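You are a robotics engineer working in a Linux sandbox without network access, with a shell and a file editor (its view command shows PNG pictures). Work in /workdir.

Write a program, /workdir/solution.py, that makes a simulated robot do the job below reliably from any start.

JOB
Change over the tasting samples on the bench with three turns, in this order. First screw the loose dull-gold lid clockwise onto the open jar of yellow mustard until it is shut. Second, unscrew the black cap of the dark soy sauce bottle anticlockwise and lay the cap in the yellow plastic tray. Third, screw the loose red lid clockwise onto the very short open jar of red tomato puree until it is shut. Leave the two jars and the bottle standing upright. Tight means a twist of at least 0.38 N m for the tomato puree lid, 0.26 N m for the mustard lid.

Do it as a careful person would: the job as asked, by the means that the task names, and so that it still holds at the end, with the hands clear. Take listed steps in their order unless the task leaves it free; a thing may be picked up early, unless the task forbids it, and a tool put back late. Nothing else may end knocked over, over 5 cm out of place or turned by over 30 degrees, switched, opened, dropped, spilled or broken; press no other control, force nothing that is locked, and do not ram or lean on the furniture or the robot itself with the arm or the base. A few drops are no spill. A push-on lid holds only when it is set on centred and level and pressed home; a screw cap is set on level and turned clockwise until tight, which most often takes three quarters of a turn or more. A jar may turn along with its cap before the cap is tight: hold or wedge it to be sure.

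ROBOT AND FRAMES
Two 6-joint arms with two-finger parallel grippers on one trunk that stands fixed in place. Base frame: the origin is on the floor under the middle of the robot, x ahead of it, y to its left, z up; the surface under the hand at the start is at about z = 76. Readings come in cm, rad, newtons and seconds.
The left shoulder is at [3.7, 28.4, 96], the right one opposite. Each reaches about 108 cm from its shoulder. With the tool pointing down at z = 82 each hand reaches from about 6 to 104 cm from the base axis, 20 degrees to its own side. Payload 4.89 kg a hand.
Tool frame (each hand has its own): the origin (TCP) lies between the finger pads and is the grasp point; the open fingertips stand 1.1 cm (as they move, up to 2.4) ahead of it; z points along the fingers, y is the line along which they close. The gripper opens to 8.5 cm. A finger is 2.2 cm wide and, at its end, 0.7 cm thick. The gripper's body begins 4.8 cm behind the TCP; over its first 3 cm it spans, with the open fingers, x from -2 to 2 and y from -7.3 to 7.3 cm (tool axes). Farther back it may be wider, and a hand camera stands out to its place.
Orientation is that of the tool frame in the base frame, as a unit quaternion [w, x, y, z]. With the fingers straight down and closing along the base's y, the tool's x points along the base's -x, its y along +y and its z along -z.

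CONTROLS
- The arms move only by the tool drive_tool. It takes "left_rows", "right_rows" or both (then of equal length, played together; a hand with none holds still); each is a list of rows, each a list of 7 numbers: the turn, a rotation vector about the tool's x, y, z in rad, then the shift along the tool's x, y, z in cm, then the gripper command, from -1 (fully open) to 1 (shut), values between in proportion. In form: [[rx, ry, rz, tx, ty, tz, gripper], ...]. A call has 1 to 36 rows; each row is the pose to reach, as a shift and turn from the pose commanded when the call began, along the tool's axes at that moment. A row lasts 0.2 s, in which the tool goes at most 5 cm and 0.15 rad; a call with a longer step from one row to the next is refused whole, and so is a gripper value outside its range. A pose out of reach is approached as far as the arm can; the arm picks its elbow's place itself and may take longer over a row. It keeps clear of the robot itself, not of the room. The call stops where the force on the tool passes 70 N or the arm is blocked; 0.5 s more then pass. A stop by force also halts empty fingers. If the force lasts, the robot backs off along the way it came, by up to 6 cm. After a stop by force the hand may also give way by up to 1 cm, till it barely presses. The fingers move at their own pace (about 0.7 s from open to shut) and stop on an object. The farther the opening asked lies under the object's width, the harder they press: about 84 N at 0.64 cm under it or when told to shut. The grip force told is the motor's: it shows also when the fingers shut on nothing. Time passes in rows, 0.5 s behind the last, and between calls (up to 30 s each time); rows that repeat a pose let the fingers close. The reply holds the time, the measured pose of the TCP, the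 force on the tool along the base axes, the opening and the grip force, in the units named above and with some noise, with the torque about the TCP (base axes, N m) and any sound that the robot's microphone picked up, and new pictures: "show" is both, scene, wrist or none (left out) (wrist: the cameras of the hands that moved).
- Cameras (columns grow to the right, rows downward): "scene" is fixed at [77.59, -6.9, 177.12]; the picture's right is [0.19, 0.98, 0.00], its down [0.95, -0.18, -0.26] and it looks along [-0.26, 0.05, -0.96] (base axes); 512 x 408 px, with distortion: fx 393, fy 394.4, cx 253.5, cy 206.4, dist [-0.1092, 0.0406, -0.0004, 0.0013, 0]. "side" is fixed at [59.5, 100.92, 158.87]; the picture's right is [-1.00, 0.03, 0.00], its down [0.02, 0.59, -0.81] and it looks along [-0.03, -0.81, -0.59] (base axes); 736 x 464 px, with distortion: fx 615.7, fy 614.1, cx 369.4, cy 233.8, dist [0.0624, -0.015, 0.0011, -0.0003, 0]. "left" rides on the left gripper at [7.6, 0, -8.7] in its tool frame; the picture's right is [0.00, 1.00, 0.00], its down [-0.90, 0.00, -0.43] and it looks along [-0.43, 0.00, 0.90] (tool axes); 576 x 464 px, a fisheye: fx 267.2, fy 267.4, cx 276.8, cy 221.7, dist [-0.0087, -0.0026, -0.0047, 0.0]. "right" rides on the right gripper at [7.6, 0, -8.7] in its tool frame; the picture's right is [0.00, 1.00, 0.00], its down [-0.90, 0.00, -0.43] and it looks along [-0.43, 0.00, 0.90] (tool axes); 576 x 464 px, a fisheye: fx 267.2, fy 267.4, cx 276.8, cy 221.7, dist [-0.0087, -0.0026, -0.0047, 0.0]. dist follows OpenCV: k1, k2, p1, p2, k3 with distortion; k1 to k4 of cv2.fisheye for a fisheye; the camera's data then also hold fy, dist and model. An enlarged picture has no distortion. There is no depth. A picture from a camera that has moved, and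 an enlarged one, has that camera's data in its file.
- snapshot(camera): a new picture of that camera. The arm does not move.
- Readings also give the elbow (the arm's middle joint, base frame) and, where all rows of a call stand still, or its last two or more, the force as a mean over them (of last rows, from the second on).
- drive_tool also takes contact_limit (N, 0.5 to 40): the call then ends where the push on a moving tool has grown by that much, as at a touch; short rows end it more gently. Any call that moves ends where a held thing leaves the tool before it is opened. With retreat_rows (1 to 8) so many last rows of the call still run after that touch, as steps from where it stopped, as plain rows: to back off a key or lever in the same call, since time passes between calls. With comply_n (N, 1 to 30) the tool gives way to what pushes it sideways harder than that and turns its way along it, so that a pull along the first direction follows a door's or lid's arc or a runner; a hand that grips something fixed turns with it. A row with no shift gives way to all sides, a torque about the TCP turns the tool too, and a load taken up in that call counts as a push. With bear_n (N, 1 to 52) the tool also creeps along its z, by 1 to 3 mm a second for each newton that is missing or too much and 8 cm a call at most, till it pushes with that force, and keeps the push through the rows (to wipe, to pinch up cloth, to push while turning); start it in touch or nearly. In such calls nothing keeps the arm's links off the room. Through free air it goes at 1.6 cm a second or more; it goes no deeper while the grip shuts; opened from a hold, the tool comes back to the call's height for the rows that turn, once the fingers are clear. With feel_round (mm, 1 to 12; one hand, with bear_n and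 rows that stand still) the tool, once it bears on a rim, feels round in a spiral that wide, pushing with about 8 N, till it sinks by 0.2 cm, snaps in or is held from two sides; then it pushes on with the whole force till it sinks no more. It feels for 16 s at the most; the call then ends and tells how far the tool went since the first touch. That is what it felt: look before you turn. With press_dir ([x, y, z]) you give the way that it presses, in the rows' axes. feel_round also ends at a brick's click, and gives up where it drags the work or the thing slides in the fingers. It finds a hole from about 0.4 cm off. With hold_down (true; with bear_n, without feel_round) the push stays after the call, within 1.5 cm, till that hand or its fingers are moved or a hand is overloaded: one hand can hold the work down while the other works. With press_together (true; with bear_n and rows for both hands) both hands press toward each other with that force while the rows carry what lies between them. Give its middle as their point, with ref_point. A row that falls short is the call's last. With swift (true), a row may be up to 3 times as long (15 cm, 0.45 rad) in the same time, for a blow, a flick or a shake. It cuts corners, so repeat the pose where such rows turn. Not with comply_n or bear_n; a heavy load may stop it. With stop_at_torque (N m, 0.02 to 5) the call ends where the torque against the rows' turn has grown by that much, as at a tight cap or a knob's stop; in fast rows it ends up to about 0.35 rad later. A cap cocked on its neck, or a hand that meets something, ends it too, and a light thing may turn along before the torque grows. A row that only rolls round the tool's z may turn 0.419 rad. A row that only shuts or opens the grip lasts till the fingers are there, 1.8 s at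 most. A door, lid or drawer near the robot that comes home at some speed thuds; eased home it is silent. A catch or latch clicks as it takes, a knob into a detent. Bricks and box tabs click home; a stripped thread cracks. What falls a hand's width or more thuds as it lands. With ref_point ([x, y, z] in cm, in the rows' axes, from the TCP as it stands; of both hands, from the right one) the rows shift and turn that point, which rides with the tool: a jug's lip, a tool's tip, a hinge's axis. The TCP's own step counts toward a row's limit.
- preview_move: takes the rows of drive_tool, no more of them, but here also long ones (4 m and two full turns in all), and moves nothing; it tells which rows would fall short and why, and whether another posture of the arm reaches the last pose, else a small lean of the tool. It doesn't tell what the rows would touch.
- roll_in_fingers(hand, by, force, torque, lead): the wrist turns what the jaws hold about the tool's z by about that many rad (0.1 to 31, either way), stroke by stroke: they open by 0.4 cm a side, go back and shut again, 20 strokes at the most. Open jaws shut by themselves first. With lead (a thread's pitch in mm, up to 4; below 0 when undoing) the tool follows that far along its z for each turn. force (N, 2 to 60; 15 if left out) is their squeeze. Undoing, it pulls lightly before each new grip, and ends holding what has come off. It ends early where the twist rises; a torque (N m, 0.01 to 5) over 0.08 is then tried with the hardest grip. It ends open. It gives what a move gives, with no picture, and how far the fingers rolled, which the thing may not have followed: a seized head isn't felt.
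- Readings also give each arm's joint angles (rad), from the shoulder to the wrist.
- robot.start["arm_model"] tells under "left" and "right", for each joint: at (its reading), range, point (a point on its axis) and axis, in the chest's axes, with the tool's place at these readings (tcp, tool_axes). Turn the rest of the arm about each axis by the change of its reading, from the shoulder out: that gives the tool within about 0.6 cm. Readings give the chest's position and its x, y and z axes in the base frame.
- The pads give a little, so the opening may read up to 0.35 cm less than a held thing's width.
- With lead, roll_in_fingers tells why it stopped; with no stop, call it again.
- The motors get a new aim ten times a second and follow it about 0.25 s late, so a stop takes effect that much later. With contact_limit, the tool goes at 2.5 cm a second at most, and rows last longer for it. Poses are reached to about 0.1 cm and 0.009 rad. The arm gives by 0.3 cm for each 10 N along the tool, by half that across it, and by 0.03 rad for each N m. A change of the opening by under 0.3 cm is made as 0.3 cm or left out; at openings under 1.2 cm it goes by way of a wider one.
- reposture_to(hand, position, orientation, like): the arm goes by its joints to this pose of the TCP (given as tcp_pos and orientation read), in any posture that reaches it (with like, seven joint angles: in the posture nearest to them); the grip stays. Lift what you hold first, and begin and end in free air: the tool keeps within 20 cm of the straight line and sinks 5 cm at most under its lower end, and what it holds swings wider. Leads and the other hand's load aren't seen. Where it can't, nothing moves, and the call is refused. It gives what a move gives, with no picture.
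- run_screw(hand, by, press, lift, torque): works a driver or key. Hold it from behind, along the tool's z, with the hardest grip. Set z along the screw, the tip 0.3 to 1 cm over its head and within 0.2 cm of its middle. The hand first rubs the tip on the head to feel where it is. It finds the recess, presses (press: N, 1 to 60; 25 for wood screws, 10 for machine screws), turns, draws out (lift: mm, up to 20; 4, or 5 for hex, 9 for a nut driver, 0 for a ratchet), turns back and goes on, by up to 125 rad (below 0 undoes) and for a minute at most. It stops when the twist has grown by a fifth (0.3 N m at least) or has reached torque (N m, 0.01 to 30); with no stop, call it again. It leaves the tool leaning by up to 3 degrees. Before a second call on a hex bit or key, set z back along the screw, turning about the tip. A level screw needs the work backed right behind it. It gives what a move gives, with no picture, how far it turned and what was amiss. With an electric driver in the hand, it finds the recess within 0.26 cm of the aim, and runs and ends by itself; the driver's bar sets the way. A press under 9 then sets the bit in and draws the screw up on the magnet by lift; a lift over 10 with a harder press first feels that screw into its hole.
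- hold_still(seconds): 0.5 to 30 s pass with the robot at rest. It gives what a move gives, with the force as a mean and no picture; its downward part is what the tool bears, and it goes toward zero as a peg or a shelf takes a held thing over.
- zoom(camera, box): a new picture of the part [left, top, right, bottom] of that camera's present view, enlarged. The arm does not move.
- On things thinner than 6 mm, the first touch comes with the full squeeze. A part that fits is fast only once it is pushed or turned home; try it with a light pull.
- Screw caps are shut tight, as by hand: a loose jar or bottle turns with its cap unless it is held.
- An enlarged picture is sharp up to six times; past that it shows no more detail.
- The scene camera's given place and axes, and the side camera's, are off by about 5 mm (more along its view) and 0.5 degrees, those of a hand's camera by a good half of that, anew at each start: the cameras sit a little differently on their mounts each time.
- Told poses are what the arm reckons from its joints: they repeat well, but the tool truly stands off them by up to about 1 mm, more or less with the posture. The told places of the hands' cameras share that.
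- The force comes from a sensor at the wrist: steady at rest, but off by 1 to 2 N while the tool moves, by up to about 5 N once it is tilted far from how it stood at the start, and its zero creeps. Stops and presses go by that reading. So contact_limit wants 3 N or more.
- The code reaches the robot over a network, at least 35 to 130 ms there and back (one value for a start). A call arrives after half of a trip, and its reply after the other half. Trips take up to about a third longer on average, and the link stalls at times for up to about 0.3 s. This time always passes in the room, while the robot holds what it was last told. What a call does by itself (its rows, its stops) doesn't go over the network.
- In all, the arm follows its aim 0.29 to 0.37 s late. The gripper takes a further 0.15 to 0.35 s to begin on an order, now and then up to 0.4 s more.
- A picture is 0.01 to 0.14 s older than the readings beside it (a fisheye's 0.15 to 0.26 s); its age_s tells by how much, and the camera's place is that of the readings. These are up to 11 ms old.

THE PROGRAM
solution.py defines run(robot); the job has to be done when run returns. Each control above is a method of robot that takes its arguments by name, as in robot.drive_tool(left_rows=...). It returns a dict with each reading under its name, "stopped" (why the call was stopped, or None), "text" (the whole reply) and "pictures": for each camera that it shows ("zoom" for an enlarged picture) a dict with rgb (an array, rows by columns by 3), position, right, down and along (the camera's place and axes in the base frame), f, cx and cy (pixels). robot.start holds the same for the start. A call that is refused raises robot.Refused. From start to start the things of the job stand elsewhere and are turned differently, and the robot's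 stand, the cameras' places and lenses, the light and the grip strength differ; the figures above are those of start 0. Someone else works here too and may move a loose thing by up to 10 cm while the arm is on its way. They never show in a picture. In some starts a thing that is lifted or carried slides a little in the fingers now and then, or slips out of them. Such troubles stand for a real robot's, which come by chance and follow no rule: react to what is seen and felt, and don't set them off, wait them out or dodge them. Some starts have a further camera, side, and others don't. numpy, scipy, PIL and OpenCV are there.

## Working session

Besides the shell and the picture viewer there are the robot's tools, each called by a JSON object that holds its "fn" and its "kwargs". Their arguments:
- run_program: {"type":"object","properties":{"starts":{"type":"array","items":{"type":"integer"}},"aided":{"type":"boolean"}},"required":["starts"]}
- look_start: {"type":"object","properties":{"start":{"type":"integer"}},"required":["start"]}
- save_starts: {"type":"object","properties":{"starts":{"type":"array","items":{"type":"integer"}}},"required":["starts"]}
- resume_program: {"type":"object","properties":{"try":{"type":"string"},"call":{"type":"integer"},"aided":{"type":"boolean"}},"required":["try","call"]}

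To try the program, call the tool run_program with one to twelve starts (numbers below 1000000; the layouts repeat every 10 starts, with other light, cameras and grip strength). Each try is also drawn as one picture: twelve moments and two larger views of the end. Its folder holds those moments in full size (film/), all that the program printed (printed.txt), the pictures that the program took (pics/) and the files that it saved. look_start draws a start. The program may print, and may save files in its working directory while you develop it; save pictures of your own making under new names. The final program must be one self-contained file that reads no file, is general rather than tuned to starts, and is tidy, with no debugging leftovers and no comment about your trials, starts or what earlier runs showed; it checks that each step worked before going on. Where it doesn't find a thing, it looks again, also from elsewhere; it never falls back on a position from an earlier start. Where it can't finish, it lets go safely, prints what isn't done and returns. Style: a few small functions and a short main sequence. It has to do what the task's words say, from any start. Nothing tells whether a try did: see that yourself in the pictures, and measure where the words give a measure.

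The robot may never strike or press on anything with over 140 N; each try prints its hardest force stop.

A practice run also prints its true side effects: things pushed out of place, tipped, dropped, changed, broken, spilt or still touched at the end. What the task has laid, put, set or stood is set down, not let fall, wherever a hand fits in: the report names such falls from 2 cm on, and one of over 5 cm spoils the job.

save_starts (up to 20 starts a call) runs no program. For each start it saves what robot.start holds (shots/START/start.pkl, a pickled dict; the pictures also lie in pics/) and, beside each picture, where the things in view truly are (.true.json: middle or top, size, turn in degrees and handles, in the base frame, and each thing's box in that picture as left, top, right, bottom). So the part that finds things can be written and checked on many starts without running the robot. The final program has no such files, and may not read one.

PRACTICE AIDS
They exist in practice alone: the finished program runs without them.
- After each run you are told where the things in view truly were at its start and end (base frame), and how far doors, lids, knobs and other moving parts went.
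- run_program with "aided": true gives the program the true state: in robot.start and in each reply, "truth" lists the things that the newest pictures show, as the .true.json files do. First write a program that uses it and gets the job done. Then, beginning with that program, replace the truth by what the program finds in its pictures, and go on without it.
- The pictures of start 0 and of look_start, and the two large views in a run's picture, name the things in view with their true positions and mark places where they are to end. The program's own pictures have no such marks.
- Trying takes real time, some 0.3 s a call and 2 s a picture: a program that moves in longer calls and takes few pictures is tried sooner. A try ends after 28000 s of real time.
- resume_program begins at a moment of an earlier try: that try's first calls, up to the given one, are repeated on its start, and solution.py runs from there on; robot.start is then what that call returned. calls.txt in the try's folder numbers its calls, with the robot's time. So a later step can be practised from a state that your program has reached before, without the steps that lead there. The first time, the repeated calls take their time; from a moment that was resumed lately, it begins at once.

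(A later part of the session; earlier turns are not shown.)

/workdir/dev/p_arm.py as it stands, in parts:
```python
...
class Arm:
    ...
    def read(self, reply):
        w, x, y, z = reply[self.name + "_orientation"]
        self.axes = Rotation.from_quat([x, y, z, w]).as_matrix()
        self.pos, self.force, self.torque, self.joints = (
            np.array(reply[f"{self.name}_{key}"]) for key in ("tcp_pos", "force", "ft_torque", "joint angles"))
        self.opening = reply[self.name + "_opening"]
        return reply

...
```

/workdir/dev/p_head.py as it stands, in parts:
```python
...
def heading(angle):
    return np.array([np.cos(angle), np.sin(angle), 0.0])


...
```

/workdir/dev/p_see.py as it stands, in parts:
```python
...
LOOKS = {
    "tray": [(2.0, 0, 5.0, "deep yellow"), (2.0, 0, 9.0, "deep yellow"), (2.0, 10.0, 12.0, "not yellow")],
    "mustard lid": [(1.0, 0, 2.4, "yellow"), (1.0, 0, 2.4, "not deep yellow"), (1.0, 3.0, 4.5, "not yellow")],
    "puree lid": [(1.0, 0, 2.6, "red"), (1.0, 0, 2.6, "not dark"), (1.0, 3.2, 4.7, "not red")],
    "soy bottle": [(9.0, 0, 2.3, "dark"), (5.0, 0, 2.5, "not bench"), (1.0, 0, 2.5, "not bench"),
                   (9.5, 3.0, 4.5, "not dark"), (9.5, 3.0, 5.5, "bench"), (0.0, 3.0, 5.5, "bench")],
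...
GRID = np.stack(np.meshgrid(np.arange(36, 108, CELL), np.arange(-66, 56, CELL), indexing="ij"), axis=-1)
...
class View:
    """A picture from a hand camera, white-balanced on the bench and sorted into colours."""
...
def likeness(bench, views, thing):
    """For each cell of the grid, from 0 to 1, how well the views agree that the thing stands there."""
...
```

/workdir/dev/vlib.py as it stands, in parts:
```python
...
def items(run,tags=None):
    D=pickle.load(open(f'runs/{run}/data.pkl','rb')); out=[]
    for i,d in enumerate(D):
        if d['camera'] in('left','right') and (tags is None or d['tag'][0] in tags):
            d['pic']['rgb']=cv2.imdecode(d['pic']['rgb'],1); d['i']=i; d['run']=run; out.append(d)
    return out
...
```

```bash
cd /workdir && cat dev/p_head.py dev/p_arm.py dev/p_see.py dev/hook.py dev/p_job.py > solution.py && python -c "import ast;ast.parse(open('solution.py').read())" && cat dev/vlib.py dev/v3.py dev/v6.py dev/dump.py dev/mont.py
```

```text
import sys,glob,pickle,time
exec(open('dev/p_head.py').read())
def items(run,tags=None):
    D=pickle.load(open(f'runs/{run}/data.pkl','rb')); out=[]
    for i,d in enumerate(D):
        if d['camera'] in('left','right') and (tags is None or d['tag'][0] in tags):
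            d['pic']['rgb']=cv2.imdecode(d['pic']['rgb'],1); d['i']=i; d['run']=run; out.append(d)
    return out
RUNS=sorted(r.split('/')[1] for r in glob.glob('runs/01[467]*/data.pkl'))
exec(open('dev/vlib.py').read()); exec(open('dev/p_see.py').read())
class Bn: z=76.0
b=Bn()
res={k:[] for k in LOOKS}
for run in RUNS:
    D=items(run,['survey'])
    for j in range(0,len(D),4):
        views=[View(d['pic']) for d in D[j:j+4]]; T=D[j+3]['true']; taken=np.zeros(GRID.shape[:2],bool)
        for k in LOOKS:
            S=likeness(b,views,k)*~taken
            there=not((k in LIDS or k=='soy cap') and T[k][2]>79)
            dist=np.linalg.norm(GRID-T[k][:2],axis=2)
            far=(dist>(8 if k=='tray' else 4)) if there else np.ones_like(taken)
            i=np.unravel_index(np.argmax(S*~far),S.shape); f=np.unravel_index(np.argmax(S*far),S.shape)
            res[k].append((S[i] if there else np.nan,dist[i] if there else np.nan,S[f],run[-7:],j//4,GRID[f].tolist()))
            if there and k!='tray': taken|=dist<SHAPES[k].radius+1.5
for k,r in res.items():
    a=np.array([x[:3] for x in r]); print(k,'n',len(r),'true min/med %.2f %.2f'%(np.nanmin(a[:,0]),np.nanmedian(a[:,0])),r[np.nanargmin(a[:,0])][3:5],'err med/max %.2f %.2f'%(np.nanmedian(a[:,1]),np.nanmax(a[:,1])),r[np.nanargmax(a[:,1])][3:5],'false max %.2f'%a[:,2].max(),r[np.argmax(a[:,2])][3:], 'worst ratio %.2f'%np.nanmax(a[:,2]/a[:,0]))
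exec(open('dev/vlib.py').read()); exec(open('dev/p_see.py').read())
class Bn: z=76.0
b=Bn(); res={}
for run in RUNS:
    D=items(run,['again'])
    for j in range(0,len(D),2):
        k=D[j]['tag'][1]; T=D[j]['true'][k][:2]; V=[View(d['pic']) for d in D[j:j+2]]
        for name,vs in (('hi',V[:1]),('lo',V[1:]),('both',V)):
            S=likeness(b,vs,k)
            def ratio(P):
                dist=np.linalg.norm(GRID-P,axis=2); return S[dist<1.0].max()/S[dist<11].max()
            res.setdefault((k,name),[]).append([S[np.linalg.norm(GRID-T,axis=2)<1].max(),ratio(T)]+[max(ratio(T+r*heading(a)[:2]) for a in np.arange(0,6.2,0.52)) for r in (2,3,4,6,9)])
for key,r in sorted(res.items()):
    r=np.array(r); print(key,'true score min %.2f ratio min %.2f'%(r[:,0].min(),r[:,1].min()),'moved worst-dir med',np.median(r[:,2:],0).round(2),'max',r[:,2:].max(0).round(2))
q={}
for run in RUNS[6:12]:
    for d in items(run,['pin']):
        k=d['tag'][1]
        if k=='soy cap':continue
        v=View(d['pic']); T=d['true'][k][:2]
        q.setdefault(k,[]).append([round_centre(b,v,k,T+r*heading(np.random.uniform(0,7))[:2])[1] for r in (0,2.5,4,7)])
for k,r in q.items(): r=np.array(r); print(k,r.min(0).round(3),r.max(0).round(3))
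import sys,pickle,cv2,numpy as np
def items(run):
    D=pickle.load(open(f'runs/{run}/data.pkl','rb'))
    for d in D:
        d['pic']['rgb']=cv2.imdecode(d['pic']['rgb'],1)
    return D
if __name__=='__main__':
    run=sys.argv[1]
    for i,d in enumerate(items(run)):
        print(i,d['camera'],d['tag'][:2] if d['tag'][0]!='survey' else 'survey',end='; ')
        cv2.imwrite(f'tmp/{run}_{i:02d}.png',d['pic']['rgb'][...,::-1])
import sys,cv2,numpy as np
out=sys.argv[1]; cols=int(sys.argv[2]); w=int(sys.argv[3]); fs=sys.argv[4:]
ims=[]
for f in fs:
    i=cv2.imread(f); i=cv2.resize(i,(w,int(i.shape[0]*w/i.shape[1])),interpolation=cv2.INTER_AREA if w<i.shape[1] else cv2.INTER_CUBIC); cv2.putText(i,f.split('/')[-1][:-4],(3,14),0,0.5,(0,255,255),1); ims.append(i)
h=max(i.shape[0] for i in ims)
ims=[np.pad(i,((0,h-i.shape[0]),(0,0),(0,0))) for i in ims]
while len(ims)%cols: ims.append(np.zeros_like(ims[0]))
cv2.imwrite(out,np.vstack([np.hstack(ims[k:k+cols]) for k in range(0,len(ims),cols)]))
```

{"fn": "run_program", "kwargs": {"starts": [60,61,62,63], "aided": true}}

```text
start 60: the program ran to its end; ended at 680 s after 417 calls; force stops 0; side effects: none; picture: runs/019_start60/film.png
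truly, at the start (base frame, cm): mustard jar middle [66.8, -0.7, 80.1], turned -38.0 degrees; soy sauce bottle middle [49.0, -5.1, 84.4], turned 89.0 degrees; tester tray top [81.4, 20.0, 76.4], turned -123.0 degrees; tomato puree jar middle [64.5, -13.2, 78.7], turned -15.0 degrees; soy sauce cap middle [49.0, -5.1, 91.8], turned 89.0 degrees; tomato puree lid middle [55.0, -29.0, 76.6], turned -90.0 degrees; mustard lid middle [55.0, 25.0, 76.6], turned -90.0 degrees; tasting dish middle [77.0, -30.0, 77.5], turned -90.0 degrees; tasting dish middle [77.0, -20.0, 77.5], turned -90.0 degrees; sponge middle [77.0, -42.0, 77.6]
truly, at the end (base frame, cm): mustard jar middle [66.9, -0.7, 80.1], turned -37.0 degrees; soy sauce bottle middle [48.9, -5.0, 84.4], turned 90.0 degrees; tester tray top [81.4, 20.0, 76.4], turned -123.0 degrees; tomato puree jar middle [64.5, -13.2, 78.7], turned -16.0 degrees
truly, parts that move: clear key slides from 0 (shut) to 3 (open) mm: -0 at the start, -0 to -0 on the way, -0 at the end; power switch slides from 0 (shut) to 10 (open) mm: 10 at the start, 10 to 10 on the way, 10 at the end; print key slides from 0 (shut) to 3 (open) mm: -0 at the start, -0 to -0 on the way, -0 at the end; check scale tare button slides from 0 (shut) to 2 (open) mm: -0 at the start, -0 to -0 on the way, -0 at the end; left stock cupboard door turns from 0 (shut) to 108 (open) degrees: 0 at the start, 0 to 0 on the way, 0 at the end; label printer hood turns from 0 (shut) to 100 (open) degrees: -0 at the start, -0 to -0 on the way, -0 at the end; relish carton front flap turns from 0 (shut) to 150 (open) degrees: -0 at the start, -0 to -0 on the way, -0 at the end

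survey [0.4, 0.5, 0.5, 0.5, 0.5, 0.5]; pin mustard jar [-0.03, 0.08]; pin mustard lid [-0.05, 0.03];Setback: the right hand has no free way
   [([37.87, 47.95, 111.88], 8.53), ([52.86, 31.87, 99.06], 6.64)]

survey [0.4, 0.5, 0.5, 0.5, 0.5, 0.5]; pin mustard jar [-0.02, 0.06]; pin mustard lid [-0.08, 0.01];Setback: the right hand has no free way
   [([37.98, 47.98, 112.14], 8.53), ([62.69, 24.6, 98.89], 6.64)]

survey [0.4, 0.5, 0.5, 0.5, 0.5, 0.5]; pin mustard jar [-0.05, 0.06]; pin mustard lid [-0.08, 0.01];Setback: the right hand has no free way
   [([37.79, 47.92, 111.95], 8.53), ([62.7, 24.59, 99.05], 6.64)]

survey [0.4, 0.5, 0.5, 0.5, 0.5, 0.5]; pin mustard jar [-0.01, 0.06]; pin mustard lid [-0.07, 0.01];  feel z85.94;  top 0.66 z85.93;  screw 4.60 0.42 z85.70;
survey [0.5, 0.5, 0.5, 0.5, 0.5]; pin soy bottle [-0.26, 0.01];  top 0.04 z93.52;  off after 2 z98.14;
survey [0.5, 0.5, 0.5, 0.4, 0.5, 0.7]; pin puree jar [-0.05, 0.02]; pin puree lid [-0.04, -0.0];  feel z83.00;  top 0.66 z83.08;  screw 4.65 0.65 z82.89;
survey [0.5, 0.3, 0.4, 0.5, 0.7];

start 61: the program ran to its end; ended at 538 s after 311 calls; force stops 0; side effects: none; picture: runs/019_start61/film.png
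truly, at the start (base frame, cm): mustard jar middle [49.5, 10.1, 80.1], turned -136.0 degrees; soy sauce bottle middle [61.5, 14.0, 84.4], turned -64.0 degrees; tester tray top [75.9, 23.7, 76.4], turned 140.0 degrees; tomato puree jar middle [57.4, -15.0, 78.7], turned 15.0 degrees; soy sauce cap middle [61.5, 14.0, 91.8], turned -64.0 degrees; mint dip lid middle [78.7, 54.2, 85.8], turned -58.0 degrees; mustard lid middle [55.0, 25.0, 76.6], turned -90.0 degrees; red chilli sauce cap middle [88.5, 54.5, 95.2], turned -84.0 degrees; tomato puree lid middle [55.0, -29.0, 76.6], turned -90.0 degrees; tray for opened packs middle [75.9, 23.7, 77.7], turned 140.0 degrees; mint dip jar middle [78.7, 54.2, 81.4], turned -58.0 degrees; burger dip lid middle [78.5, 63.5, 85.8], turned -91.0 degrees; red chilli sauce bottle middle [88.5, 54.5, 86.1], turned -84.0 degrees; green chilli sauce cap middle [89.0, 64.0, 95.2], turned -72.0 degrees; burger dip jar middle [78.5, 63.5, 81.4], turned -91.0 degrees; tasting dish middle [77.0, -20.0, 77.5], turned -90.0 degrees
truly, at the end (base frame, cm): mustard jar middle [49.5, 10.2, 80.1], turned -136.0 degrees; soy sauce bottle middle [61.5, 14.0, 84.4], turned -64.0 degrees; tester tray top [75.9, 23.7, 76.4], turned 140.0 degrees; tomato puree jar middle [57.5, -15.0, 78.7], turned 14.0 degrees
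truly, parts that move: top drawer slides from 0 (shut) to 645 (open) mm: 0 at the start, 0 to 0 on the way, 0 at the end; power switch slides from 0 (shut) to 10 (open) mm: 10 at the start, 10 to 10 on the way, 10 at the end; print key slides from 0 (shut) to 3 (open) mm: -0 at the start, -0 to -0 on the way, -0 at the end; second drawer slides from 0 (shut) to 645 (open) mm: 0 at the start, 0 to 0 on the way, 0 at the end; left stock cupboard door turns from 0 (shut) to 108 (open) degrees: 0 at the start, 0 to 0 on the way, 0 at the end; clear key slides from 0 (shut) to 3 (open) mm: -0 at the start, -0 to -0 on the way, -0 at the end; label printer hood turns from 0 (shut) to 100 (open) degrees: -0 at the start, -0 to -0 on the way, -0 at the end; check scale tare button slides from 0 (shut) to 2 (open) mm: -0 at the start, -0 to -0 on the way, -0 at the end

survey [0.1, 0.0, 0.1, 0.0, 0.0, 0.3]; pin mustard jar [-0.02, 0.02]; pin mustard lid [0.01, 0.06];  feel z85.88;  top 0.66 z85.87;  screw 4.60 0.42 z85.54;
survey [0.3, 0.1, 0.0, 0.0, 0.7]; pin soy bottle [-0.0, 0.01];  top 0.09 z93.33;  off after 2 z97.92;
survey [0.3, 0.1, 0.0, 0.0, 0.3, 0.0]; pin puree jar [0.01, -0.01]; pin puree lid [-0.02, 0.08];  feel z82.98;  top 0.62 z82.97;  screw 4.65 0.64 z82.84;
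survey [0.3, 0.0, 0.0, 0.3, 0.0];

start 62: the program ran to its end; ended at 591 s after 340 calls; force stops 0; side effects: none; picture: runs/019_start62/film.png
truly, at the start (base frame, cm): mustard jar middle [70.1, 22.3, 80.1], turned -28.0 degrees; soy sauce bottle middle [69.9, -6.0, 84.4], turned 142.0 degrees; tester tray top [85.2, 28.4, 76.4], turned -137.0 degrees; tomato puree jar middle [59.7, -21.0, 78.7], turned -154.0 degrees; soy sauce cap middle [69.9, -6.0, 91.8], turned 142.0 degrees; mustard lid middle [60.0, 25.0, 76.6], turned -90.0 degrees; tomato puree lid middle [60.0, -29.0, 76.6], turned -90.0 degrees; mint dip lid middle [83.7, 54.2, 85.8], turned -58.0 degrees; tray for opened packs middle [85.2, 28.4, 77.7], turned -137.0 degrees; red chilli sauce cap middle [93.5, 54.5, 95.2], turned -84.0 degrees; mint dip jar middle [83.7, 54.2, 81.4], turned -58.0 degrees; burger dip lid middle [83.5, 63.5, 85.8], turned -91.0 degrees; red chilli sauce bottle middle [93.5, 54.5, 86.1], turned -84.0 degrees; tasting dish middle [82.0, -20.0, 77.5], turned -90.0 degrees; green chilli sauce cap middle [94.0, 64.0, 95.2], turned -72.0 degrees; tasting dish middle [82.0, -30.0, 77.5], turned -90.0 degrees
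truly, at the end (base frame, cm): mustard jar middle [70.1, 22.3, 80.1], turned -28.0 degrees; soy sauce bottle middle [70.0, -6.0, 84.4], turned 142.0 degrees; tester tray top [85.2, 28.4, 76.4], turned -137.0 degrees; tomato puree jar middle [59.7, -21.0, 78.7], turned -155.0 degrees
truly, parts that move: top drawer slides from 0 (shut) to 645 (open) mm: 0 at the start, 0 to 0 on the way, 0 at the end; power switch slides from 0 (shut) to 10 (open) mm: 10 at the start, 10 to 10 on the way, 10 at the end; print key slides from 0 (shut) to 3 (open) mm: -0 at the start, -0 to -0 on the way, -0 at the end; clear key slides from 0 (shut) to 3 (open) mm: -0 at the start, -0 to -0 on the way, -0 at the end; second drawer slides from 0 (shut) to 645 (open) mm: 0 at the start, 0 to 0 on the way, 0 at the end; left stock cupboard door turns from 0 (shut) to 108 (open) degrees: 0 at the start, 0 to 0 on the way, 0 at the end; check scale tare button slides from 0 (shut) to 2 (open) mm: -0 at the start, -0 to -0 on the way, -0 at the end; right stock cupboard door turns from 0 (shut) to 108 (open) degrees: 0 at the start, 0 to 0 on the way, 0 at the end

survey [0.7, 0.5, 0.2, 0.5, 0.4, 0.3]; pin mustard jar [-0.01, -0.01]; pin mustard lid [0.03, -0.04];  feel z85.87;  top 0.65 z85.92;  screw 4.65 0.48 z85.66;
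survey [0.3, 0.2, 0.5, 0.4, 0.8]; pin soy bottle [0.01, -0.06];  top 0.09 z93.40;  off after 3 z98.04;
survey [0.3, 0.2, 0.5, 0.5, 0.3, 1.1]; pin puree jar [-0.02, -0.07]; pin puree lid [-0.02, -0.05]; in hand puree lid [-0.   -0.06  0.37] (0, -40.0) 5.24;  feel z81.85;  top 0.69 z83.05;  screw 4.85 0.58 z82.76;
survey [0.3, 0.2, 0.5, 0.3, 0.4];

start 63: the program ran to its end; ended at 567 s after 327 calls; force stops 0; side effects: none; picture: runs/019_start63/film.png
truly, at the start (base frame, cm): mustard jar middle [64.8, 38.7, 80.1], turned 114.0 degrees; soy sauce bottle middle [55.0, 1.4, 84.4], turned 125.0 degrees; tester tray top [89.0, 22.8, 76.4], turned -177.0 degrees; tomato puree jar middle [55.6, -19.9, 78.7], turned -29.0 degrees; soy sauce cap middle [55.0, 1.4, 91.8], turned 125.0 degrees; mustard lid middle [60.0, 25.0, 76.6], turned -90.0 degrees; tomato puree lid middle [60.0, -29.0, 76.6], turned -90.0 degrees; tasting dish middle [82.0, -20.0, 77.5], turned -90.0 degrees; stock card middle [82.0, -1.0, 76.0], turned -87.0 degrees; mint dip lid middle [83.7, 54.2, 85.8], turned -58.0 degrees; tasting dish middle [82.0, -30.0, 77.5], turned -90.0 degrees
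truly, at the end (base frame, cm): mustard jar middle [64.9, 38.6, 80.1], turned 110.0 degrees; soy sauce bottle middle [55.1, 1.2, 84.4], turned 124.0 degrees; tester tray top [89.0, 22.8, 76.4], turned -177.0 degrees; tomato puree jar middle [55.6, -20.1, 78.7], turned -29.0 degrees; mustard lid middle [64.9, 38.6, 84.0], turned 3.0 degrees
truly, parts that move: power switch slides from 0 (shut) to 10 (open) mm: 10 at the start, 10 to 10 on the way, 10 at the end; print key slides from 0 (shut) to 3 (open) mm: -0 at the start, -0 to -0 on the way, -0 at the end; left stock cupboard door turns from 0 (shut) to 108 (open) degrees: 0 at the start, 0 to 0 on the way, 0 at the end; clear key slides from 0 (shut) to 3 (open) mm: -0 at the start, -0 to -0 on the way, -0 at the end; label printer hood turns from 0 (shut) to 100 (open) degrees: -0 at the start, -0 to -0 on the way, -0 at the end

survey [0.8, 0.5, 0.6, 0.5, 0.4, 0.3]; pin mustard jar [-0.09, -0.08]; pin mustard lid [-0.03, -0.09];  feel z85.93;  top 0.66 z85.95;  screw 4.70 0.45 z85.89;
survey [0.4, 0.1, 0.5, 0.4, 0.3]; pin soy bottle [-0.04, -0.22];  top 0.11 z93.49;  off after 2 z98.20;
survey [0.4, 0.1, 0.5, 0.2, 0.6, 39.5]; pin puree jar [-0.02, -0.07]; pin puree lid [-0.08, -0.06];  feel z83.04;  top 0.63 z83.13;  screw 4.65 0.68 z83.06;
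survey [0.4, 0.6, 0.2, 0.3, 0.7];
```

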